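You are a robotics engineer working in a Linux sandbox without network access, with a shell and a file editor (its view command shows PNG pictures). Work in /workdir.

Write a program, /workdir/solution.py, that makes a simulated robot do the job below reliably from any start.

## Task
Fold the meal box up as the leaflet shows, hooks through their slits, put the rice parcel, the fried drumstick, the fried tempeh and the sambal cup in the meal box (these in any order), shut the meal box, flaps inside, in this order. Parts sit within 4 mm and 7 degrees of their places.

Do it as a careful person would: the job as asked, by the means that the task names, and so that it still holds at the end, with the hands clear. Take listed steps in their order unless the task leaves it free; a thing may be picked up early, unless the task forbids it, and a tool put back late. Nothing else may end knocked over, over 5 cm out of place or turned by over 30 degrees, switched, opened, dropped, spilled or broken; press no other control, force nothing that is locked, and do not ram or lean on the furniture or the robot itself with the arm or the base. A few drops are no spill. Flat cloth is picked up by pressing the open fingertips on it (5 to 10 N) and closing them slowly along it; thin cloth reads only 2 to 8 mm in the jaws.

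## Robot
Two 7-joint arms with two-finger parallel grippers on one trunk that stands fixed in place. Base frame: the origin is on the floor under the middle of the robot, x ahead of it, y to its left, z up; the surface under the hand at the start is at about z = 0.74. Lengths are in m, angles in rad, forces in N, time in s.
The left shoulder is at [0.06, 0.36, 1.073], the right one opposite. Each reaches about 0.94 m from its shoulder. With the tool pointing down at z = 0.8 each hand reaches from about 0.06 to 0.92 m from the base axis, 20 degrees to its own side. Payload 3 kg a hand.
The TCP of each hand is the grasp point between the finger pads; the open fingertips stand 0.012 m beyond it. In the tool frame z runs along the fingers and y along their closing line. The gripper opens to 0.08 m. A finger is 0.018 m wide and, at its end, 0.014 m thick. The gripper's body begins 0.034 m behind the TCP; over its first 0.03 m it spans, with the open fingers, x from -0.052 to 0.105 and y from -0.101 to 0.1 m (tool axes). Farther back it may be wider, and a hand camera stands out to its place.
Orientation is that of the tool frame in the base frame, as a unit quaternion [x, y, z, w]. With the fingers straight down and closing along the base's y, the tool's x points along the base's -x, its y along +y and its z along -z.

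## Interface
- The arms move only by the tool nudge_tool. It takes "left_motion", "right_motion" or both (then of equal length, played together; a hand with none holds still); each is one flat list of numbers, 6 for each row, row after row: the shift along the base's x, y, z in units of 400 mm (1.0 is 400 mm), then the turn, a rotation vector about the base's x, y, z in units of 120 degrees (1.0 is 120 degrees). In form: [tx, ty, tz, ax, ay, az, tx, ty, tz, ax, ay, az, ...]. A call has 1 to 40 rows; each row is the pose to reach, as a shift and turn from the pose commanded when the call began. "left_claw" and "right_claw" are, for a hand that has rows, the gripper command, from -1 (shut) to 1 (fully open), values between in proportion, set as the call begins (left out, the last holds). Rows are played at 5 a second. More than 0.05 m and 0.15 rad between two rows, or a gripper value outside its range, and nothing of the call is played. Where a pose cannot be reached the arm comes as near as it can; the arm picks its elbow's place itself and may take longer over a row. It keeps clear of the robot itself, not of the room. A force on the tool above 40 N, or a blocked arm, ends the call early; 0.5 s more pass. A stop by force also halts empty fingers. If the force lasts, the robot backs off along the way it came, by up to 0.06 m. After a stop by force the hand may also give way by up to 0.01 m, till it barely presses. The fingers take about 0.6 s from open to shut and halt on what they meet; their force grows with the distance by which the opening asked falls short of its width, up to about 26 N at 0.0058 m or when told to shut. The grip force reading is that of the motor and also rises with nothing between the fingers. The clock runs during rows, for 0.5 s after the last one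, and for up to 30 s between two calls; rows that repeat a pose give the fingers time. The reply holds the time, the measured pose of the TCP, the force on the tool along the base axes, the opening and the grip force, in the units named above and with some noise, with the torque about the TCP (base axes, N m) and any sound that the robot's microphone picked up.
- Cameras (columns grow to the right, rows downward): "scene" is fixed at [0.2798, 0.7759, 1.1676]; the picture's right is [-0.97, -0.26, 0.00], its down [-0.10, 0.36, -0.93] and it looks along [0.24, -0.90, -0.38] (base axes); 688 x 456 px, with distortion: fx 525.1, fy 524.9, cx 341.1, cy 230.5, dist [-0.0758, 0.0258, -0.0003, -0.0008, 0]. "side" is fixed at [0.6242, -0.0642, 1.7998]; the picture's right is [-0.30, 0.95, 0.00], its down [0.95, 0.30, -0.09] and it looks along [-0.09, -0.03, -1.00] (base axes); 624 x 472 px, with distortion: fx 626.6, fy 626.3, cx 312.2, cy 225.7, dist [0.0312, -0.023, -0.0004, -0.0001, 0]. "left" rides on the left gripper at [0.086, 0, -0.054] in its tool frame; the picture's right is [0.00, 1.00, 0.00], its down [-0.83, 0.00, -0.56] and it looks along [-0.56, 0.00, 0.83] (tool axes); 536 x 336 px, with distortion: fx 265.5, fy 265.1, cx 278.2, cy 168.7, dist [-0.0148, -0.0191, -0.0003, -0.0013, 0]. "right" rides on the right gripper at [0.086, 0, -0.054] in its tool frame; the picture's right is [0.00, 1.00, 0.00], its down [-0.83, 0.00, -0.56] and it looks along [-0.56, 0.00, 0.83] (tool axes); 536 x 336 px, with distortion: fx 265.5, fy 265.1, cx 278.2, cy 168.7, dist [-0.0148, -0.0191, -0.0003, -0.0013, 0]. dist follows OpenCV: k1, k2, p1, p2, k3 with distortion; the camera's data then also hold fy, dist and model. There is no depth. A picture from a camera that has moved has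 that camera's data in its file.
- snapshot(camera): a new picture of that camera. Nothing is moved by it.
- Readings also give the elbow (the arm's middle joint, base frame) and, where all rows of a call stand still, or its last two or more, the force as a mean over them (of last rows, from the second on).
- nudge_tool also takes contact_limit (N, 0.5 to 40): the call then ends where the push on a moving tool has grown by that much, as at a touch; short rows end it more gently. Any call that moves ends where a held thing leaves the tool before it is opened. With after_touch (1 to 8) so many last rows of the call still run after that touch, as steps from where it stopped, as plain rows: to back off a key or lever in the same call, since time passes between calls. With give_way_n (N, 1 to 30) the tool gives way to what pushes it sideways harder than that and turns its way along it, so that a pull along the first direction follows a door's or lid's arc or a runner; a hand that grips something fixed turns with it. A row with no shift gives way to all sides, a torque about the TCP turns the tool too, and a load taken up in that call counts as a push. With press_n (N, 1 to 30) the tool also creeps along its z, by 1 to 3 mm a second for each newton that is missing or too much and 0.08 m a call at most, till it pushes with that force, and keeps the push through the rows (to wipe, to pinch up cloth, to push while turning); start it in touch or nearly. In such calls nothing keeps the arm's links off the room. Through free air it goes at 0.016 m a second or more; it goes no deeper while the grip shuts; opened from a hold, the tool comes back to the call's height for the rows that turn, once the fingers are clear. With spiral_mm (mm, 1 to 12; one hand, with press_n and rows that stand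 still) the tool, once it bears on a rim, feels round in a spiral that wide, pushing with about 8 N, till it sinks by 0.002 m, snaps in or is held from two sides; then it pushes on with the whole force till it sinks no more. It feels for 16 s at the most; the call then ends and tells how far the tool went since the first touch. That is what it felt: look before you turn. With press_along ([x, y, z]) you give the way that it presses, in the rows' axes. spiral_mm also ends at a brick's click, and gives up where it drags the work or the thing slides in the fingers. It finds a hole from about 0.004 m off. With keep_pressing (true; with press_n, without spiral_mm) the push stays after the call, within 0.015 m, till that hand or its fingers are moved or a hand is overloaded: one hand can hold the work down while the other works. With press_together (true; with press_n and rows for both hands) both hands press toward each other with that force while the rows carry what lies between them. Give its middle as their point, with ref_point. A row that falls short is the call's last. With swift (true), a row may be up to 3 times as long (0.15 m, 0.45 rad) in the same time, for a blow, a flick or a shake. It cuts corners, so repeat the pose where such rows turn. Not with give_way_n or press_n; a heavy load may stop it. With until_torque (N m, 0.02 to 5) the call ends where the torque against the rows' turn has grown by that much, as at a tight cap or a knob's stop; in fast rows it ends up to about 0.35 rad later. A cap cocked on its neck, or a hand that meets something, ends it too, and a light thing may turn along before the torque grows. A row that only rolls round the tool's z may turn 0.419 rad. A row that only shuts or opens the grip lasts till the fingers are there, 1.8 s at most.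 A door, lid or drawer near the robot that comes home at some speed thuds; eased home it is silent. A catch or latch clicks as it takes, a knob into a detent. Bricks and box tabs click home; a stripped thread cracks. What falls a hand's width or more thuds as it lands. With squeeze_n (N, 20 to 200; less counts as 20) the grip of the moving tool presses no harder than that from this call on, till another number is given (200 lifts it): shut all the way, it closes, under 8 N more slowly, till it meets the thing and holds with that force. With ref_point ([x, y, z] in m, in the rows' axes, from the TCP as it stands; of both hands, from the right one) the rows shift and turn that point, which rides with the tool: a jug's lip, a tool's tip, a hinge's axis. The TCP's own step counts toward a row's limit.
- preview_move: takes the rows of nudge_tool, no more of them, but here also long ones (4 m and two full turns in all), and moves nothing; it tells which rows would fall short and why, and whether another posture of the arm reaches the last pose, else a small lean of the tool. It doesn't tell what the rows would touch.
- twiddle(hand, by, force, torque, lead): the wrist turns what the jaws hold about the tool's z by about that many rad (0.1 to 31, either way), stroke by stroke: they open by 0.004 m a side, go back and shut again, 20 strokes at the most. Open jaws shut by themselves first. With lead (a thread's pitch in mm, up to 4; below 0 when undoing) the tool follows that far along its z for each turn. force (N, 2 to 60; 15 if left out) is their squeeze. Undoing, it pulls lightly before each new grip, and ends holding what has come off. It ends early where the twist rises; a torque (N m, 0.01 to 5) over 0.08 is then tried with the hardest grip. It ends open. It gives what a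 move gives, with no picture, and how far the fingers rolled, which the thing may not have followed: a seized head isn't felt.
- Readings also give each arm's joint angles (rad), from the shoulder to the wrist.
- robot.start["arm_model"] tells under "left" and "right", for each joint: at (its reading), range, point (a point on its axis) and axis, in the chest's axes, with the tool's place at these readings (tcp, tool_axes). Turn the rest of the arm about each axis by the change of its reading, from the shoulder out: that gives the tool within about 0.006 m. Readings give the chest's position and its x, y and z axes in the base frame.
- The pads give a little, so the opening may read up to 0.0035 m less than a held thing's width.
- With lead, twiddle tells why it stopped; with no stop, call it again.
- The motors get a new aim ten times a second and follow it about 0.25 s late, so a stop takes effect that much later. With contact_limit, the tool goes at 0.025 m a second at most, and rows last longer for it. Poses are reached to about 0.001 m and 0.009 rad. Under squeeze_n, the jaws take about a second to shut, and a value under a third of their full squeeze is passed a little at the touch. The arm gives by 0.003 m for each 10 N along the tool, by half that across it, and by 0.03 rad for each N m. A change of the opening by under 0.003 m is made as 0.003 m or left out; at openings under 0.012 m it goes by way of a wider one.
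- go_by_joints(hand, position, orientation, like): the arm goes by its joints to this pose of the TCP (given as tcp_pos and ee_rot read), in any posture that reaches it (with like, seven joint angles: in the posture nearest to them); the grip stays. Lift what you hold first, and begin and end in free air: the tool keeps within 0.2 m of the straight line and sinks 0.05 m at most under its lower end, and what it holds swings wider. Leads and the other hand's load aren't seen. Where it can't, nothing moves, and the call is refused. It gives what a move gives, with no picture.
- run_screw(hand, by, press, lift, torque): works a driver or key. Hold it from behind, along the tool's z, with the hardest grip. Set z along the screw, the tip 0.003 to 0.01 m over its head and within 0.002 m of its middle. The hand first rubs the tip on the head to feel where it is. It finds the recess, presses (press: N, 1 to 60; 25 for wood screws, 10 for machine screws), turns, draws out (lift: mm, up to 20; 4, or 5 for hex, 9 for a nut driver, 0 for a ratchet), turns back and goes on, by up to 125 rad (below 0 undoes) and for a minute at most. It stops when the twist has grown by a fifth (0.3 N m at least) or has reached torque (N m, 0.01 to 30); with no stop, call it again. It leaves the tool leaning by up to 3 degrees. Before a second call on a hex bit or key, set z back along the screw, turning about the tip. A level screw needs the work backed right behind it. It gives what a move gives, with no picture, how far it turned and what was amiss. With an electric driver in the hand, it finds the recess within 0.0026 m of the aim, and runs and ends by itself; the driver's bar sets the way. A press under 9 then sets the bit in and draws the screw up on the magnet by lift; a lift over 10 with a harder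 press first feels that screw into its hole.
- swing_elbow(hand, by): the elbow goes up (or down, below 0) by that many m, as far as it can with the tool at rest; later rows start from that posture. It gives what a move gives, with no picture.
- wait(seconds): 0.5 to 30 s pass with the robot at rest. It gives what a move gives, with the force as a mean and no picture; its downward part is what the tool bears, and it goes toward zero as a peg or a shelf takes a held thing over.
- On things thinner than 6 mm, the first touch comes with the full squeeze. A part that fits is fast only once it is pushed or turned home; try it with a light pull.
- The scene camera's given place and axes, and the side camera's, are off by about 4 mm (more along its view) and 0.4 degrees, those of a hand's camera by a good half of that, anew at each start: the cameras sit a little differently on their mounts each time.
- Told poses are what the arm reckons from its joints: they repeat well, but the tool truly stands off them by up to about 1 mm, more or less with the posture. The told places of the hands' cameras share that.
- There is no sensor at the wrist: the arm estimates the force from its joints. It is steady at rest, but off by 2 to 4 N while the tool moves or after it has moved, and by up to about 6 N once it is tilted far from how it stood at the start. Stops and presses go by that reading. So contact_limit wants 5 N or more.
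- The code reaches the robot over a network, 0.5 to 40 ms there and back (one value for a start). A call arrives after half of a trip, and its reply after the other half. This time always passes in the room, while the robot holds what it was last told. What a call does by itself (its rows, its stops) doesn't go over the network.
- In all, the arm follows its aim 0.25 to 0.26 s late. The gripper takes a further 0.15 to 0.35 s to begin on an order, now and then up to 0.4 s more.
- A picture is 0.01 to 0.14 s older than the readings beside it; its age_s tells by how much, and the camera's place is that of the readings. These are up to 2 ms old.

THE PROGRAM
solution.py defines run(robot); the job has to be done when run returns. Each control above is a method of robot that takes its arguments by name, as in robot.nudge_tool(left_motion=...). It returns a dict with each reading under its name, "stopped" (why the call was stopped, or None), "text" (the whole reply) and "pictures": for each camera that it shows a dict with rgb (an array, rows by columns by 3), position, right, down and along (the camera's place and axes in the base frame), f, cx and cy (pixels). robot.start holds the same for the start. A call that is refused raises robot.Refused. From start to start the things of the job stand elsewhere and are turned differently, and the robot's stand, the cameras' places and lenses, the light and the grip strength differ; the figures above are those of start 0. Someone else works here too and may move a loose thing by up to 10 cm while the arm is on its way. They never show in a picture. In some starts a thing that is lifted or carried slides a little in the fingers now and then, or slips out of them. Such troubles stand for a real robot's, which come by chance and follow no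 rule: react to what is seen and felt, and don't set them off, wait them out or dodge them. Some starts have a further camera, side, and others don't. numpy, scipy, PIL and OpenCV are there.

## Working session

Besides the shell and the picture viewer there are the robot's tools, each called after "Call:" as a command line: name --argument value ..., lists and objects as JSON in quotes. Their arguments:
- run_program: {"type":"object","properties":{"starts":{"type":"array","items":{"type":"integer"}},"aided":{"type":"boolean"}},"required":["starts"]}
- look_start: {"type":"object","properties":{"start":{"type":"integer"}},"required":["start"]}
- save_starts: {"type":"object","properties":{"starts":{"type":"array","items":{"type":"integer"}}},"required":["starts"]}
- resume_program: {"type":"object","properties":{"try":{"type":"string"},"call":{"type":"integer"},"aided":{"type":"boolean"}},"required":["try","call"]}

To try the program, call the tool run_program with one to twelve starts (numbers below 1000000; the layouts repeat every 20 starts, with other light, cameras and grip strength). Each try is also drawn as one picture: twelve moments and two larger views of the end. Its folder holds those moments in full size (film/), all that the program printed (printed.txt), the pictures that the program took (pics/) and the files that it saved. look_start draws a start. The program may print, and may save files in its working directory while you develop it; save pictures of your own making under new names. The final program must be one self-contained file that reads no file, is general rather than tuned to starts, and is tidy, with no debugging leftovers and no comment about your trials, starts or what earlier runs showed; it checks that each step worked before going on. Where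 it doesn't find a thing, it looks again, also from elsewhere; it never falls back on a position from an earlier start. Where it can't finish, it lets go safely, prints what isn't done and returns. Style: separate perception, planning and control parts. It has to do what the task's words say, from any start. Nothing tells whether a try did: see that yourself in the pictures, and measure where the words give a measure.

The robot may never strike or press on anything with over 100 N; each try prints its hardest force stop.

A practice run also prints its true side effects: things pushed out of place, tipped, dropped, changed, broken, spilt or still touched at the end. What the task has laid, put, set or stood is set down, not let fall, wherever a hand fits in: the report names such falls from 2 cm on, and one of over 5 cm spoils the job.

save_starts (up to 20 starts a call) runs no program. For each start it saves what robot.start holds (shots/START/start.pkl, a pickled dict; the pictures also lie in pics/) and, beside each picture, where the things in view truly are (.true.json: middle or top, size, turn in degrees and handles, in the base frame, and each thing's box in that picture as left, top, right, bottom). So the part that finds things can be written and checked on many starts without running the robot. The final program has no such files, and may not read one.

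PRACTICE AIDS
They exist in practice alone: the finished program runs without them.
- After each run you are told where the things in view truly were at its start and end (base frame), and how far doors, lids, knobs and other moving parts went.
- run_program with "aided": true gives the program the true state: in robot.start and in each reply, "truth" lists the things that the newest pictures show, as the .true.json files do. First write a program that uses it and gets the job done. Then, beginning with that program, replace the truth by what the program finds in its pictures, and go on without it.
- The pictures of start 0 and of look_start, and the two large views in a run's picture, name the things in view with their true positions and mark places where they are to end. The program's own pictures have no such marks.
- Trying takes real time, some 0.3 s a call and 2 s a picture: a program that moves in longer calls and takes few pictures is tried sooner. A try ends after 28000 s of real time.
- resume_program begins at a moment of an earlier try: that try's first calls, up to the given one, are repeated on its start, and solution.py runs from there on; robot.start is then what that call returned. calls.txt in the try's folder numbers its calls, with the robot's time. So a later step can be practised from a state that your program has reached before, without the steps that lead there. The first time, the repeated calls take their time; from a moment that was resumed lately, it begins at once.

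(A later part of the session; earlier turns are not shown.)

```bash
cd /workdir && cat dev/see.py
```

```text
# ======================================================================================
# Perception
# ======================================================================================

MAP_CELL = 2
MAP_X, MAP_Y = np.arange(200, 1000, MAP_CELL), np.arange(-800, 800, MAP_CELL)
LIGHT, NAVY, ORANGE, BACKGROUND = range(4)
DIRECTIONS = 8


def block(xs, ys, heights):
    """The corners of a block in the tool frame, with its heights taken from the fingertips."""
    return [(x, y, TIP - height) for x in xs for y in ys for height in heights]


def hand_blocks(gap, whole):
    """Convex pieces that cover the fingers, or the whole hand."""
    fingers = [block((-11, 11), (s * gap / 2 - 2 * s, s * (gap / 2 + 16)), (-1,))
               + block((-12, 12), (s * gap / 2 - 2 * s, s * (gap / 2 + 30)), (36, 46)) for s in (1, -1)]
    body = [block((-32, 32), (-103, 103), (45, 115)), block((-55, 110), (-18, 18), (56, 100)),
            block((-60, 60), (-60, 60), (110, 270))]
    return fingers + body if whole else fingers


class View:
    """A hand camera's picture, freed of distortion, and which of its pixels the robot leaves clear."""

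    def __init__(self, hand, picture, mounts, robot_parts):
        self.hand, self.mounts = hand, mounts
        self.told = Pose(1000 * np.array(picture["position"]),
                         np.column_stack([picture[axis] for axis in ("right", "down", "along")]))
        self.lens = vec((picture["f"], 0, picture["cx"]), (0, picture.get("fy", picture["f"]), picture["cy"]),
                        (0, 0, 1))
        rgb = np.asarray(picture["rgb"], np.float32)
        maps = cv2.initUndistortRectifyMap(self.lens, vec(*picture.get("dist", [0] * 5)), None, self.lens,
                                           rgb.shape[1::-1], cv2.CV_32F)
        self.rgb = cv2.GaussianBlur(cv2.remap(rgb, *maps, cv2.INTER_LINEAR), (0, 0), 0.6)
        clear = cv2.remap(np.ones(rgb.shape[:2], np.uint8), *maps, cv2.INTER_NEAREST)
        for part in robot_parts:
            clear[self.silhouette([part]) > 0] = 0
        self.clear = cv2.erode(clear, np.ones((7, 7)), borderValue=0)

    @property
    def pose(self):
        return self.told @ self.mounts[self.hand]

    def project(self, points):
        seen = self.pose.inverse().apply(points) @ self.lens.T
        return seen[..., :2] / np.maximum(seen[..., 2:], 5)

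    def rays(self, pixels):
        return np.insert(pixels, 2, 1, axis=-1) @ np.linalg.inv(self.lens).T @ self.pose.R.T

    def on_level(self, pixels, z):
        rays = self.rays(pixels)
        return self.pose.p + rays * (z - self.pose.p[2]) / np.minimum(rays[..., 2:], -1e-3)

    def silhouette(self, convex_parts):
        image = np.zeros(self.rgb.shape[:2], np.uint8)
        for part in convex_parts:
            hull = cv2.convexHull(np.round(16 * self.project(part)).astype(np.int32))
            cv2.fillConvexPoly(image, hull, 1, shift=4)
        return image

    def as_map(self, image, level=TABLE):
        """An image of this view laid out on the table, with rows along MAP_X and columns along MAP_Y."""
        cells = np.column_stack([(0, MAP_CELL, 0), (MAP_CELL, 0, 0), vec(MAP_X[0], MAP_Y[0], level) - self.pose.p])
        to_picture = self.lens @ self.pose.R.T @ cells
        laid = cv2.warpPerspective(image, to_picture, (len(MAP_Y), len(MAP_X)),
                                   flags=cv2.INTER_LINEAR | cv2.WARP_INVERSE_MAP)
        rows, columns = np.ogrid[:len(MAP_X), :len(MAP_Y)]
        laid[to_picture[2, 0] * columns + to_picture[2, 1] * rows + to_picture[2, 2] < 5] = 0
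        return laid

    @cached_property
    def edge_maps(self):
        """For each direction, how much each cell of the table's map speaks for an edge near it, or against."""
        plan = cv2.GaussianBlur(self.as_map(self.rgb), (0, 0), 1)
        slope_x, slope_y = np.gradient(plan, axis=(0, 1))
        usual = np.sqrt(cv2.blur(np.sum(slope_x ** 2 + slope_y ** 2, axis=2), (11, 11)) + 2)
        clear, maps = self.as_map(self.clear), []
        for angle in np.arange(DIRECTIONS) * 180 / DIRECTIONS:
            across = np.linalg.norm(slope_x * float(cos(angle)) + slope_y * float(sin(angle)), axis=2)
            along = np.linalg.norm(slope_y * float(cos(angle)) - slope_x * float(sin(angle)), axis=2)
            sharp = cv2.dilate(np.clip((across - along) / (0.5 + usual), 0, 1), np.ones((3, 3)))
            maps.append(np.pad((cv2.blur(sharp, (3, 3)) - 0.25) * clear, 1))
        return maps

    @cached_property
    def colours(self):
        """Hue, saturation and value, with the grey of the table and the robot taken as neutral."""
        smooth = cv2.GaussianBlur(self.rgb, (0, 0), 0.8)
        grey = (smooth.min(axis=2) > 0.7 * smooth.max(axis=2)) & (smooth.min(axis=2) > 40)
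        cast = np.median(smooth[grey] / smooth[grey].mean(axis=1, keepdims=True), axis=0) if grey.any() else 1
        return cv2.split(cv2.cvtColor(smooth / cast / 255, cv2.COLOR_RGB2HSV))

    def coloured(self, hues, saturation):
        hue, strength, value = self.colours
        return ((hue - hues[0]) % 360 < hues[1] - hues[0]) & (strength > saturation) & (value > 0.08) & (self.clear > 0)


def read_at(image, pixels):
    flat = np.clip(pixels, -9, 9999).astype(np.float32).reshape(len(pixels), -1, 2)
    return cv2.remap(image, flat, None, cv2.INTER_LINEAR).reshape(pixels.shape[:-1] + image.shape[2:])


def trace_blank():
    """Points round all panels and slits, as rows of panel number, x, y and outward direction; and a chart of
    the flat blank that tells the panel at each square millimetre."""
    points, chart = [], np.full((600, 600), len(PANELS), np.uint8)
    for number, panel in enumerate(PANELS.values()):
        for loop, sense in [(panel.outline, 1)] + [(slit, -1) for slit in panel.slits]:
            cv2.fillPoly(chart, [np.round(loop[:, ::-1] + 300).astype(np.int32)], number if sense > 0 else len(PANELS))
            for a, b in zip(loop, np.roll(loop, -1, axis=0)):
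                length = np.linalg.norm(b - a)
                normal = vec(b[1] - a[1], a[0] - b[0]) / length
                normal *= sense * np.sign(normal @ (a - loop.mean(axis=0)))
                count = int(length // 3.5)
                points += [(number, *(a + (b - a) * (k + 0.5) / count), *normal) for k in range(count)]
    return np.array(points), chart


RIM, CHART = trace_blank()


class Box:
    """Where the box is believed to be, and how far each crease is believed to be folded."""

    def __init__(self, frame, angles):
        self.frame, self.angles = frame, angles

    def moved(self, x=0, y=0, yaw=0):
        return Box(flat_pose(self.frame.p[0] + x, self.frame.p[1] + y, TABLE, self.frame.yaw + yaw), self.angles)

    def folded(self, angles):
        return Box(self.frame, {**self.angles, **angles})

    @cached_property
    def placements(self):
        poses = [self.frame @ pose for pose in panel_poses(self.angles).values()]
        return np.array([pose.R for pose in poses]), np.array([pose.p for pose in poses])

    def place(self, panels, flat_points):
        turns, shifts = self.placements
        return np.einsum("nij,nj->ni", turns[panels], flat_points) + shifts[panels]

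    def seen_from(self, point):
        """A point in each panel's own frame."""
        turns, shifts = self.placements
        return np.einsum("pi,pij->pj", point - shifts, turns)

    def first_hit(self, origin, rays):
        """The number of the panel that each ray meets first; one past the last panel for none."""
        eyes, rays = self.seen_from(origin)[:, None], rays @ self.placements[0]
        reach = (CARD / 2 - eyes[..., 2]) / (rays[..., 2] + 1e-9)
        cells = np.clip(np.round(eyes + reach[..., None] * rays) + 300, 0, 599).astype(int)
        hit = (CHART[cells[..., 0], cells[..., 1]] == np.arange(len(PANELS))[:, None]) & (reach > 0)
        return np.where(hit.any(axis=0), np.where(hit, reach, np.inf).argmin(axis=0), len(PANELS))


class Edges:
    """The points of the box's edges at which a view should show a change of colour."""

    def __init__(self, view, box, whole=False):
        panel = RIM[:, 0].astype(int)
        eyes = box.seen_from(view.pose.p)
        outside = [ORANGE if name == "lid" else NAVY for name in PANELS]
        colour = np.append(np.where(eyes[:, 2] > CARD / 2, LIGHT, outside), BACKGROUND)
        cut_shows = np.sum((eyes[panel, :2] - RIM[:, 1:3]) * RIM[:, 3:], axis=1) > 0
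        flat = np.column_stack([RIM[:, 1:3], CARD * ((colour[panel] == LIGHT) | (colour[panel] == NAVY) & cut_shows)])
        out = np.insert(RIM[:, 3:], 2, 0, axis=1)
        point = box.place(panel, flat)
        pixel = view.project(point)
        along = view.project(box.place(panel, flat + np.cross(out, (0, 0, 1)))) - pixel
        size = np.linalg.norm(along, axis=1) + 1e-9
        along /= size[:, None]
        normal = along[:, ::-1] * (1, -1)
        normal *= np.sign(np.sum(normal * (view.project(box.place(panel, flat + out)) - pixel), axis=1))[:, None]
        within, beyond = (box.first_hit(view.pose.p, view.rays(pixel + k * normal)) for k in (-2, 2))
        keep = (within == panel) & (colour[beyond] != colour[panel])
        if not whole:
            keep &= read_at(view.clear, pixel) > 0
        self.view, self.panel, self.flat, self.point = view, panel[keep], flat[keep], point[keep]
        self.pixel, self.along, self.normal = pixel[keep], along[keep], normal[keep]
        self.weight = np.minimum(size[keep], 1)
        self.brightens = ((colour[panel] == NAVY) * 1.0 - (colour[beyond] == NAVY))[keep]

    def contrast(self, offsets):
        """How strongly the colour changes so many pixels out from each point; 1 is a faint edge."""
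        if not len(self.pixel):
            return np.zeros((0, len(offsets)))
        centres = (self.pixel[:, None, None] + offsets[:, None, None] * self.normal[:, None, None]
                   + vec(-1.5, 0, 1.5)[:, None] * self.along[:, None, None])
        inner, outer = (read_at(self.view.rgb, centres + k * self.normal[:, None, None]).mean(axis=2) for k in (-1, 1))
        return np.where(self.brightens[:, None] == 0, np.linalg.norm(outer - inner, axis=2) / 10,
                        np.maximum(self.brightens[:, None] * (outer - inner)[..., 0], 0) / 14)

    def support(self):
        """From -1 to 1 for each point, as the picture belies or bears out an edge there."""
        strength = self.contrast(vec(-0.7, 0, 0.7)).max(axis=1) ** 2
        return self.weight * (strength - 1) / (strength + 1)

    def match(self, reach):
        """How far out from each point the picture's edge lies, and how much that can be trusted."""
        offsets = np.arange(-reach - 1, reach + 1.1, 0.5)
        contrast = ndimage.gaussian_filter1d(self.contrast(offsets), 1, axis=1)
        before, at, after = contrast[:, :-2], contrast[:, 1:-1], contrast[:, 2:]
        merit = at * (at > before) * (at >= after) / (1 + (offsets[1:-1] / reach) ** 2)
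        best = np.arange(len(merit)), merit.argmax(axis=1)
        fine = 0.25 * (after - before)[best] / np.maximum((2 * at - before - after)[best], 1e-6)
        trust = self.weight * (merit[best] > 0) * at[best] ** 2 / (at[best] ** 2 + 2)
        return offsets[1:-1][best[1]] + np.clip(fine, -0.5, 0.5), trust

    def shift(self, box, mount=Pose()):
        """How far the points move outward in the picture for another state of the box or the camera's mount."""
        camera = self.view.pose
        points = (camera @ (camera @ mount).inverse()).apply(box.place(self.panel, self.flat))
        return np.sum((self.view.project(points) - self.pixel) * self.normal, axis=1)


def support(views, box):
    return sum(Edges(view, box).support().sum() for view in views)


def agreement(views, box):
    """From -1 to 1, how well the views bear out this state of the box."""
    return support(views, box) / (20 + sum(Edges(view, box).weight.sum() for view in views))


def search_box(views, box, reach, swing):
    """The best rough place for the box, within reach and swing of where it is believed to be."""
    shifts, found = steps(-reach, reach, 4), []
    for yaw in steps(-swing, swing, 3):
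        votes = np.zeros((len(shifts), len(shifts)))
        for view in views:
            edges = Edges(view, box.moved(yaw=yaw), whole=True)
            spots = view.on_level(edges.pixel, TABLE)
            runs = view.on_level(edges.pixel + edges.along, TABLE) - spots
            directions = np.round((heading(runs.T) + 90) * DIRECTIONS / 180).astype(int) % DIRECTIONS
            gains = (view.pose.p[2] - TABLE) / np.maximum(view.pose.p[2] - edges.point[:, 2], 1)
            for spot, direction, gain in list(zip(spots, directions, gains))[::3]:
                if gain < 1.6:
                    rows, columns = (np.clip((spot[k] + gain * shifts - axis[0]) / MAP_CELL + 1.5, 0, len(axis) + 1)
                                     .astype(int) for k, axis in enumerate((MAP_X, MAP_Y)))
                    votes += view.edge_maps[direction][rows][:, columns]
        row, column = np.unravel_index(votes.argmax(), votes.shape)
        found.append((votes.max(), shifts[row], shifts[column], yaw))
    return box.moved(*max(found)[1:])


def scan_crease(views, box, name, low, high):
    """The box with the one crease at the angle that the views bear out best; in doubt, the believed one."""
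    def merit(angle):
        return support(views, box.folded({name: angle})) - min(abs(angle - box.angles[name]) / 15, 1)
    return box.folded({name: max([box.angles[name], *steps(low, high, 140 / PANELS[name].length)], key=merit)})


def small_motion(values):
    return Pose(values[:3], Rotation.from_rotvec(np.radians(values[3:])).as_matrix())


def fit_box(views, box, creases=(), mounts=None):
    """Fit the box's place and the named creases to the edges in the views; with mounts, correct these too."""
    count = 3 + len(creases)
    hands = list(mounts or ())
    doubt = vec(10, 10, 5, *[4] * len(creases), *[2, 2, 3, 0.2, 0.2, 0.2] * len(hands))
    total = np.zeros(len(doubt))

    def changed(step):
        turned = {name: box.angles[name] + by for name, by in zip(creases, step[3:])}
        return box.moved(*step[:3]).folded(turned), dict(zip(hands, map(small_motion, step[count:].reshape(-1, 6))))

    for reach in (5, 3, 2, 1.5):
        edges = [Edges(view, box) for view in views]
        offset, trust = np.hstack([each.match(reach) for each in edges])
        slopes = np.column_stack([np.hstack([each.shift(trial, moves.get(each.view.hand, Pose())) for each in edges])
                                  for trial, moves in map(changed, 0.01 * np.eye(len(doubt)))]) / 0.01
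        step = np.zeros(len(doubt))
        for _ in range(8):
            weighted = slopes.T * trust / (1 + ((offset - slopes @ step) / (0.4 * reach)) ** 2)
            step = np.linalg.solve(weighted @ slopes + np.diag(doubt ** -2), weighted @ offset - total / doubt ** 2)
        total += step
        box, moves = changed(step)
        for hand, move in moves.items():
            mounts[hand] = mounts[hand] @ move
    return box


def locate_box(views, box, doubts, reach=130, swing=36):
    """The state of the box that the views bear out, or None. Doubts gives ranges for creases that may have moved."""
    def refined(guess):
        for name, (low, high) in doubts.items():
            guess = scan_crease(views, guess, name, low, high)
        return fit_box(views, guess, list(doubts))

    found = [refined(fit_box(views, box))]
    if agreement(views, found[0]) < 0.55:
        found.append(refined(fit_box(views, search_box(views, box, reach, swing))))
    best = max(found, key=lambda each: support(views, each))
    return best if agreement(views, best) > 0.2 else None


class Table:
    """The table's front edge, and the room on it that the trays and the leaflet leave."""

    FREE_DEPTH = 315

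    def __init__(self, views):
        self.edge = self.find_edge(views)
        taken = sum(view.as_map(np.uint8(view.coloured(*colour))) for view in views for colour in (YELLOW, PINK)) > 0
        taken = ndimage.binary_opening(taken, iterations=2)
        taken[MAP_X > (self.edge or 0) + self.FREE_DEPTH] = True
        self.room = MAP_CELL * (ndimage.distance_transform_edt(~taken) - ndimage.distance_transform_edt(taken))

    @staticmethod
    def find_edge(views):
        """Of the lines that run right across in front of the robot, the farthest; the others are on the floor."""
        lines, seen = 0, 0
        for view in views:
            plan = cv2.GaussianBlur(view.as_map(np.log(view.rgb + 10)), (0, 0), sigmaX=4, sigmaY=0.7)
            slope = np.linalg.norm(np.gradient(plan, axis=0), axis=2)
            usual = cv2.blur(slope, (1, 15))
            clear = (view.as_map(view.clear) > 0) & (np.abs(MAP_Y) < 450)
            lines = lines | ndimage.maximum_filter1d((slope > 1.7 * usual + 0.004) & clear, 3, axis=0)
            seen = seen | clear
        share = lines.sum(axis=1) / np.maximum(seen.sum(axis=1), 200) * (MAP_X < 600)
        rows = np.flatnonzero((share > 0.55) & (share == ndimage.maximum_filter1d(share, 9)))
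        trace_edge(share)  #DEV
        return MAP_X[rows[-1]] if len(rows) else None

    def room_at(self, points):
        return read_at(self.room, (points[..., ::-1] - (MAP_Y[0], MAP_X[0])) / MAP_CELL)


def correlation(inner, outer, squares, share):
    """How well a likeness image tells a shape, which takes up a share of an area, from the rest of the area."""
    mean = share * inner + (1 - share) * outer
    return (inner - outer) * np.sqrt(share * (1 - share) / (np.maximum(squares - mean ** 2, 0) + 0.001))


class FoodFinder:
    """Finds a food in a view by its silhouette."""

    def __init__(self, view, food):
        self.view, self.food = view, food
        if food.colour:
            self.likeness = ndimage.binary_fill_holes(view.coloured(*food.colour)).astype(np.float32)
        else:
            self.likeness = 0.4 * np.log(view.colours[2] + 0.05) - (view.coloured(*PINK) | view.coloured(*RED))
        self.trays = view.coloured(*YELLOW) | view.coloured(*PINK)

    def surround(self, pose):
        """The food's silhouette, and a band round it."""
        shape = self.view.silhouette([pose.apply(part) for part in self.food.parts])
        margin = max(2, round(5 * self.view.lens[0, 0] / np.linalg.norm(pose.p - self.view.pose.p)))
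        grown = cv2.dilate(shape, cv2.getStructuringElement(cv2.MORPH_ELLIPSE, (2 * margin + 1,) * 2))
        return shape & self.view.clear, (grown - shape) & self.view.clear

    def merit(self, pose):
        shape, band = self.surround(pose)
        inner, outer = cv2.countNonZero(shape), cv2.countNonZero(band)
        if min(inner, outer) < 60:
            return 0
        mean, spread = cv2.meanStdDev(self.likeness, mask=shape | band)
        return correlation(cv2.mean(self.likeness, shape)[0], cv2.mean(self.likeness, band)[0],
                           (mean ** 2 + spread ** 2).item(), inner / (inner + outer))

    def refine(self, pose):
        merit = self.merit(pose)
        moves = np.vstack([np.eye(3), -np.eye(3)]) * (1, 1, 1.5 * (self.food is not CUP))
        for size in (4, 4, 2, 2, 2, 1, 1, 1, 0.5, 0.5):
            for x, y, yaw in size * moves:
                trial = pose @ flat_pose(x, y, 0, yaw)
                merit, pose = max((merit, pose), (self.merit(trial), trial), key=lambda each: each[0])
        return pose

    def candidates(self, allowed):
        """The likeliest rough poses on the allowed cells of the map."""
        level = TABLE + TRAY_FLOOR + self.food.height / 2
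        plan = self.view.as_map(self.likeness, level)
        allowed = allowed & (cv2.erode(self.view.as_map(self.view.clear, level), np.ones((19, 19))) > 0)
        yaws, merits = np.arange(0, self.food.period, 15), []
        for yaw in yaws:
            shape = np.zeros((61, 61), np.float32)
            for part in self.food.parts:
                cells = (part @ turn("z", yaw).T)[:, 1::-1] / MAP_CELL + 30.5
                cv2.fillConvexPoly(shape, cv2.convexHull(cells.astype(np.int32)), 1)
            whole = cv2.dilate(shape, cv2.getStructuringElement(cv2.MORPH_ELLIPSE, (9, 9)))
            means = [cv2.filter2D(image, -1, kernel / kernel.sum())
                     for image, kernel in ((plan, shape), (plan, whole - shape), (plan ** 2, whole))]
            merits.append(correlation(*means, shape.sum() / whole.sum()) * allowed)
        best, turned = np.max(merits, axis=0), yaws[np.argmax(merits, axis=0)]
        peaks = np.argwhere((best == ndimage.maximum_filter(best, 15)) & (best > 0.3))
        return [flat_pose(MAP_X[row], MAP_Y[column], TABLE + TRAY_FLOOR, turned[row, column])
                for row, column in sorted(peaks, key=lambda cell: -best[tuple(cell)])[:4]]

    def on_tray(self, pose):
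        return cv2.mean(np.uint8(self.trays), self.surround(pose)[1])[0] > 0.25

    def find(self, allowed):
        """The poses, on a tray or on the table, at which the food may be, each with a rating."""
        poses = [pose if self.on_tray(pose) else self.refine(pose.shifted(z=-TRAY_FLOOR))
                 for pose in map(self.refine, self.candidates(allowed))]
        trace_food(self, poses)  #DEV
        return {pose: self.merit(pose) + 0.2 * self.on_tray(pose) for pose in poses if self.merit(pose) > 0.55}


def best_rated(ratings):
    return max(ratings, key=ratings.get, default=None)


def cells_near(point, reach):
    return np.hypot(MAP_X[:, None] - point[0], MAP_Y - point[1]) < reach
```

```bash
cd /workdir && cat dev/plan.py dev/ctl.py
```

```text
# ======================================================================================
# Planning. With the lid toward the robot, the side x > 0 of the box is the left hand's,
# so a hand's number (+1 or -1) also names its side.
# ======================================================================================

FINGER_HALF_WIDTH = 9
POINTING_DOWN = np.diag([1.0, -1.0, -1.0])
VANTAGES = (350, 310), (370, 190), (480, 400)

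# For each food, in the order of packing: how far along it the fingers grip, and about where they set it down.
# The two large ones are then pushed aside, along (first x, last x, y), as the fingers cannot grip next to a wall.
GRIPS = {RICE: -11, DRUMSTICK: -20, TEMPEH: -13, CUP: 0}
SPOTS = {RICE: (29, 4), DRUMSTICK: (-35, -21), TEMPEH: (-14, 4), CUP: (6, -32)}
SHOVES = {RICE: (-18, 8, 12), DRUMSTICK: (3, -24, -6)}


def hand_axes(azimuth, pitch=0):
    """Fingers down with the camera toward azimuth, then pitched so that the camera sinks."""
    return turn("z", azimuth) @ turn("y", pitch) @ POINTING_DOWN


def outward(hand):
    return 90 - 90 * hand


def from_shoulder(hand, point):
    return point[:2] - vec(60, 360 * hand)


def bearing(hand, point):
    return heading(from_shoulder(hand, point))


def wrist_turn(hand, pose):
    """Roughly how far the last joint is from the middle of its range, for a pose in the base frame."""
    _, _, z, w = Rotation.from_matrix(pose.R @ POINTING_DOWN).as_quat()
    return wrap(2 * heading((w, z)) - 180 + 45 * hand - bearing(hand, pose.p))


def strain(hand, pose):
    """How near a pose in the base frame takes the arm to its limits, which lie at 1."""
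    reach = np.linalg.norm(from_shoulder(hand, pose.p))
    return max(abs(wrist_turn(hand, pose)) / 155, reach / 790, -hand * pose.p[1] / 250)


def interpolate(hand, start, way):
    """Rows of allowed size through base-frame waypoints, turning the way round that the wrist can."""
    rows = []
    for goal in way:
        twist = wrist_turn(hand, goal) - wrist_turn(hand, start) + bearing(hand, goal.p) - bearing(hand, start.p)
        tilt = Rotation.from_matrix(turn("z", -twist) @ goal.R @ start.R.T).as_rotvec()
        swing = abs(np.radians(twist)) + np.linalg.norm(tilt)
        need = max(max(np.linalg.norm(goal.p - start.p), 50 * swing) / (goal.speed / 5), swing / 0.145)
        count = max(1, int(np.ceil(need - 1e-6)))
        for t in np.arange(1, count + 1) / count:
            axes = turn("z", twist * t) @ Rotation.from_rotvec(tilt * t).as_matrix() @ start.R
            rows.append(Pose(start.p + (goal.p - start.p) * t, axes))
        start = goal
    return rows or [start]


def pushing(point, azimuth, lean=0, camera=-1):
    """The fingers' leading edge at point, pushing toward azimuth with their narrow faces.

    A positive lean puts the wrist ahead of the fingertips. The camera leads (+1) or trails (-1).
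    """
    axes = hand_axes(azimuth + 90 - 90 * camera, camera * lean)
    return Pose(vec(*point) - axes @ (FINGER_HALF_WIDTH * camera, 0, TIP), axes)


def lookout(side, height=260):
    return Pose((170 * side, 0, height), hand_axes(outward(side), 10))


def calibration_poses(hand):
    """Places from which one camera sees the blank from three sides, from near and from far."""
    return [Pose((x * hand, y, z), hand_axes(outward(hand) + swing * hand, pitch)) for x, y, z, swing, pitch in
            ((-20, 75, 200, 110, 0), (-20, -75, 200, -110, 0), (70, -80, 150, 0, 0), (170, 110, 200, 0, 10))]


def survey_pose(hand, vantage):
    """In the base frame: high over the table, looking across it."""
    x, y = vantage
    return Pose((x, y * hand, TABLE + 420), hand_axes(180))


def roomiest(table, outline, yaw, near):
    """The place close to near at which an outline, turned by yaw, keeps clear of the other things."""
    xs, ys = np.meshgrid(table.edge + np.arange(70, 131, 5), np.arange(-250, 251, 5))
    places = np.column_stack([xs.ravel(), ys.ravel()])
    crowding = np.maximum(20 - table.room_at(places[:, None] + outline @ turn("z", yaw)[:2, :2].T), 0)
    cost = np.sum(crowding ** 2, axis=1) + np.sum((places - near) ** 2, axis=1) / 100
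    return flat_pose(*places[cost.argmin()], TABLE, yaw)


def folding_place(table):
    """The lid hangs over the table's edge, and there is room for the fingers beside the walls."""
    outline = vec(*[(x, y) for x in steps(-180, 180, 40) for y in steps(-130, 110, 20)])
    return roomiest(table, outline, 90, (table.edge + np.clip(520 - table.edge, 115, 130), 0))


def packing_place(table, frame):
    """The lid is away from the robot, with room for a hand between it and the leaflet."""
    return flat_pose(table.edge + 100, frame.p[1], TABLE, -90)


def holding_pose(hand, y):
    """The open fingers pressed on the floor of the blank."""
    return Pose((55 * hand, y, TIP - 7), hand_axes(outward(hand), 4))


def plan_slide(table, box, goal):
    """A hand, where it is to press on the blank, and the places through which it can so take it toward goal."""
    frame = box.frame
    swing, path = wrap(goal.yaw - frame.yaw), [frame]
    if abs(swing) > 16:
        for by in steps(0, swing, 8)[:-1]:
            path.append(roomiest(table, RIM[::6, 1:3], frame.yaw + by, (0.8 * path[-1].p + 0.2 * goal.p)[:2]))
    path = (path + [goal])[:15]

    def merit(choice):
        hand, press = choice
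        strains = []
        for pose in (place @ press for place in path):
            x, camera_x = pose.p[0], pose.apply((107, 0, 0))[0]
            if strain(hand, pose) > 1 or x < table.edge + 60 or camera_x > max(table.edge + 350, x + 50):
                break
            strains.append(strain(hand, pose))
        return len(strains) - max(strains, default=0)

    # Pressed on a side wall the blank follows a turn well; pressed on its floor, it does little more than shift.
    choices = [(hand, Pose((102 * side, 0, TIP - 7), hand_axes(azimuth)))
               for hand in HANDS for side in HANDS for azimuth in (0, 180) if box.angles["side", side] < 8]
    best = max(choices or [(hand, holding_pose(hand, 56)) for hand in HANDS], key=merit)
    return *best, path[:int(np.ceil(merit(best)))]


class Crease:
    """Finger poses for folding a panel whose parent lies flat, at one place along its crease."""

    def __init__(self, name, place, lean=0, camera=-1):
        panel = PANELS[name]
        self.frame, self.length, self.lean, self.camera = panel.crease, panel.length, lean, camera
        self.along = place * np.sum(panel.crease.R[:, 1])

    def edge(self, out, up, lean=None):
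        """The leading edge so far out from the crease and so far above the table."""
        lean = self.lean if lean is None else lean
        return self.frame @ pushing((out, self.along, up - CARD / 2), 180, lean, self.camera)

    def on_face(self, radius, angle, rise=0, lean=None):
        """The leading edge on the outer face of the panel folded to angle."""
        half = CARD / 2
        return self.edge(radius * cos(angle) + half * sin(angle),
                         radius * sin(angle) - half * cos(angle) + half + rise, lean)

    def sweep(self, last):
        """The way of a finger that gets under a loosened panel and raises it to the last angle."""
        arc = [self.edge(self.length * cos(a) + 1, max(self.length * sin(a) - 11, 3)) for a in steps(14, last, 11)]
        return [pose.at(100) for pose in [self.edge(self.length + 5, 3)] + arc]


def corner_pose(side, angle, slack, deeper=0):
    """One open finger behind the front wall and the other on its tab, folded to angle."""
    gap, radius, height = 60, 27, 34
    along, normal = vec(side * cos(angle), sin(angle)), vec(side * sin(angle), -cos(angle))
    on_tab = vec(side * 90.3, -58) + radius * along + (CARD / 2 - deeper) * normal
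    wall_y = -58 - CARD / 2 - slack
    on_wall = vec(on_tab[0] - side * np.sqrt(gap ** 2 - (on_tab[1] - wall_y) ** 2), wall_y)
    return pushing((*(on_tab + on_wall) / 2, height), heading(on_tab - on_wall) + 90 * side, -10, 1)


def tipping_pose(hand, angle):
    """The grip on a side wall with the box rolled about the crease of its back wall."""
    axes = hand_axes(90, -45)
    return PANELS["wall", BACK].fold(-angle) @ Pose(vec(87.5 * hand, -4, 46) - axes @ (0, 0, TIP), axes)


def tipped_tab_pose(hand, deeper):
    """One of the open fingers on a back tab while the box lies on its back wall."""
    return pushing((hand * (91 - deeper), 35, 30), outward(-hand), -22)


def upright_tab_pose(hand, end, deeper):
    """One of the fingers, 20 mm open, on a tab of the upright box, with the hand clear of the wing."""
    return pushing((hand * (91 - deeper), 19 * end, 42), outward(-hand), -31)


def food_grip(food):
    """The hand in the food's frame, with the fingertips high enough to clear a tray's rim."""
    return Pose((0, GRIPS[food], 11 + TIP), hand_axes(-90))


def plan_grip(hand, food, pose):
    """Of the ways to grip a food that lies at pose, the easiest on the wrist; skewed where none is in its range."""
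    grips = [pose @ flat_pose(0, 0, 0, yaw) @ food_grip(food) for yaw in range(0, 360, food.period)]
    grip = min(grips, key=lambda each: abs(wrist_turn(hand, each) - 30 * hand))
    wrist = wrist_turn(hand, grip)
    return Pose(grip.p, turn("z", np.clip(wrist, -155, 155) - wrist) @ grip.R)


def footprint(food, pose):
    return [cv2.convexHull(np.float32(pose.apply(part)[:, :2]))[:, 0] for part in food.parts]


def plan_spot(food, held, packed):
    """The hand's pose for setting down a food, held at this pose in the tool frame, clear of the packed ones."""
    free = np.zeros((200, 200), np.uint8)
    free[43:158, 13:188] = 1
    hooks = [rectangle(79 * side, 88 * side, 13 * end, 19 * end) for side in HANDS for end in (FRONT, BACK)]
    for outline in hooks + [part for other, pose in packed.items() for part in footprint(other, pose)]:
        cv2.fillConvexPoly(free, np.round(vec(*outline) + 100).astype(np.int32), 0)
    room = ndimage.distance_transform_edt(free) - ndimage.distance_transform_edt(1 - free)
    jaw = food.width / 2 + 2.5
    low = np.vstack([held.apply(np.insert(part, 2, 0, axis=1)) for part in footprint(food, Pose())]
                    + [block((-9, 0, 9), (-jaw - 15, -jaw, jaw, jaw + 15), (0,))])
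    knuckles = block((-10.5, 10.5), (-jaw - 26, jaw + 26), (0,))
    body = block((-20,), (-100, 100), (0,)) + block((-52.5,), (-16, 16), (0,))

    def merit(pose):
        gaps = read_at(room, pose.apply(low)[:, :2] + 100)
        jam = max(np.max(np.abs(pose.apply(knuckles)[:, :2]) - (86, 56)), pose.apply(body)[:, 1].max() - 57, 0)
        astray = np.linalg.norm(pose.p[:2] - SPOTS[food]) + abs(wrap((pose @ held).yaw)) / 3
        return min(gaps.min(), 5) - 10 * jam - 0.1 * astray

    return max((Pose((*vec(*SPOTS[food]) + (x, y), 14 + TIP), hand_axes(swing - 90))
                for x in steps(-12, 12, 1.5) for y in steps(-9, 9, 1.5) for swing in steps(-25, 25, 5)), key=merit)


def lid_point(angle, x, along, inward):
    """A point given from the lid's crease, with the lid so far forward of upright."""
    return vec(x, 59 - along * sin(angle) - inward * cos(angle), 58.75 + along * cos(angle) - inward * sin(angle))


def tuck_grip_pose(side, lid, tuck):
    """The jaws on the tuck flap, just above its crease."""
    grip = Pose((20 * side, 0, TIP + 5), hand_axes(outward(side)))
    return Pose(lid_point(lid, 0, 114.5, 0), turn("x", lid + tuck)) @ grip


def backing_pose(side, clear):
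    """A corner of the shut fingers behind the middle of the back wall."""
    return pushing((25 * side, 60 + clear, 46), -90, -32)


def lid_push_pose(side, lid, along, x=0):
    """The shut fingers on the outside of the lid."""
    return Pose(lid_point(lid, x, along, -CARD / 2) + (0, 14, TIP), hand_axes(outward(side)))


def wing_pose(side, lid, overlap, depth, slant, twist=0):
    """The front one of the fingers, 24 mm apart, on a wing, so far inside the lid's edge and under it.

    At a slant of 50 degrees to the lid the other finger lies on the lid; a twist takes it farther in.
    """
    corner = Pose(lid_point(lid, (86.75 - overlap) * side, 84, depth), turn("x", lid - slant))
    axes = hand_axes(outward(side), 27) @ turn("z", -twist * side)
    return corner @ Pose(axes @ (FINGER_HALF_WIDTH, -12 * side, -TIP), axes)


def tucking_pose(side, lid, y, z):
    """The fingers 74 mm apart, the front one's inner edge at (y, z) and the rear one on the lid."""
    gap = 74
    under_lid = (vec(0, y, z) - lid_point(lid, 0, 0, -CARD / 2)) @ (0, -cos(lid), -sin(lid))
    roll = turn("x", lid - 90 + np.degrees(np.arcsin(under_lid / gap)))
    return Pose((26 * side, y, z), roll) @ pushing((0, gap / 2, 0), outward(side), 8, 1)
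# ======================================================================================
# Control
# ======================================================================================

class Setback(Exception):
    """A move was cut short, or a check showed that a step has not worked."""


class Arms:
    """Plays waypoints, given in a movable work frame, on both arms."""

    def __init__(self, robot):
        self.robot = robot
        self.frame = Pose((0, 0, TABLE))
        self.reading = robot.wait(seconds=0.5)
        self.commanded = {hand: self.measured(hand) for hand in HANDS}
        self.clicks = 0

    def read(self, hand, what):
        return np.array(self.reading[f"{HANDS[hand]}_{what}"], float)

    def measured(self, hand):
        return Pose(1000 * self.read(hand, "tcp_pos"), Rotation.from_quat(self.read(hand, "ee_rot")).as_matrix())

    def pose(self, hand):
        return self.frame.inverse() @ self.measured(hand)

    def aim(self, hand):
        return (self.frame.inverse() @ self.commanded[hand]).at(FAST)

    def gap(self, hand):
        return 1000 * float(self.read(hand, "finger_gap"))

    def wait(self, seconds):
        self.reading = self.robot.wait(seconds=float(np.clip(seconds, 0.5, 30)))

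    def go(self, hand, *way, gap=None, **options):
        self.move({hand: way}, {} if gap is None else {hand: gap}, **options)

    def pinch(self, hand):
        """Shut the fingers on a piece of card."""
        self.go(hand, gap=0)
        st(self, f'pinched {self.gap(hand):.2f}', hand)  #DEV

    def move(self, ways, gaps=None, carrying=False, **options):
        """Move the hands together along their waypoints, with their openings set at the outset."""
        paths = {hand: interpolate(hand, self.commanded[hand], [self.frame @ pose for pose in way])
                 for hand, way in ways.items()}
        count = max(map(len, paths.values()))
        paths = {hand: path + path[-1:] * (count - len(path)) for hand, path in paths.items()}
        standing, done = dict(self.commanded), 0
        while done < count:
            stop = self.play({hand: path[done:done + 40] for hand, path in paths.items()}, gaps or {}, options)
            if not stop:
                done += 40
            elif "left the tool" not in stop and "contact_limit" in options:
                return
            elif "left the tool" in stop and not carrying:
                # Two open fingers on the card count as holding it, so that letting go of it stops the move.
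                done += int(re.search(r"row (\d+)", stop)[1]) - 1
                paths = {hand: paths.get(hand, [standing[hand]] * count) for hand in HANDS}
            else:
                raise Setback(f"a move was {stop}")

    def play(self, paths, gaps, options):
        """One call of the robot; returns why it was stopped, if it was."""
        call = dict(options)
        for hand, path in paths.items():
            origin, rows = self.commanded[hand], []
            for pose in path:
                rows += list((pose.p - origin.p) / 400)
                rows += list(Rotation.from_matrix(pose.R @ origin.R.T).as_rotvec() / np.radians(120))
            call[f"{HANDS[hand]}_motion"] = [float(value) for value in rows]
            if hand in gaps:
                call[f"{HANDS[hand]}_claw"] = float(np.clip(gaps[hand] / 40 - 1, -1, 1))
        try:
            self.reading = self.robot.nudge_tool(**call)
        except self.robot.Refused as refusal:
            raise Setback(f"a move was refused: {refusal}")
        self.clicks += self.reading["text"].count("click")
        trace_text(self)  #DEV
        if self.reading["stopped"]:
            self.commanded = {hand: self.measured(hand) for hand in HANDS}
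            return self.reading["stopped"]
        self.commanded.update({hand: path[-1] for hand, path in paths.items()})
        short = [hand for hand in paths if f"{HANDS[hand]} hand out of reach" in self.reading["text"]]
        if short:
            log('SHORT', [(h, self.aim(h).p, self.pose(h).p, self.reading[HANDS[h] + '_joint angles']) for h in short])  #DEV
            self.commanded.update({hand: self.measured(hand) for hand in short})
            raise Setback("an arm fell short of its pose")

    def settle(self, hand):
        """In free air: bring the elbow back over the arm, where it keeps clear of the other arm."""
        pose = self.commanded[hand]
        reach = -hand * np.radians(bearing(hand, pose.p))
        joints = self.read(hand, "joint angles")
        if abs(joints[0] - reach) > 0.7:
            like = [reach - 0.2, joints[1], 0.2, joints[3], 0, joints[5], joints[6]]
            try:
                self.reading = self.robot.go_by_joints(
                    hand=HANDS[hand], position=(pose.p / 1000).tolist(),
                    orientation=Rotation.from_matrix(pose.R).as_quat().tolist(), like=[float(q) for q in like])
            except self.robot.Refused:
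                log('gbj refused')  #DEV
                pass
            st(self, f'settled {np.round(joints,2).tolist()} -> {self.reading[HANDS[hand] + "_joint angles"]}', hand, -hand)  #DEV
        if np.linalg.norm(self.measured(hand).p - pose.p) > 1.5:
            self.commanded[hand] = self.measured(hand)
```

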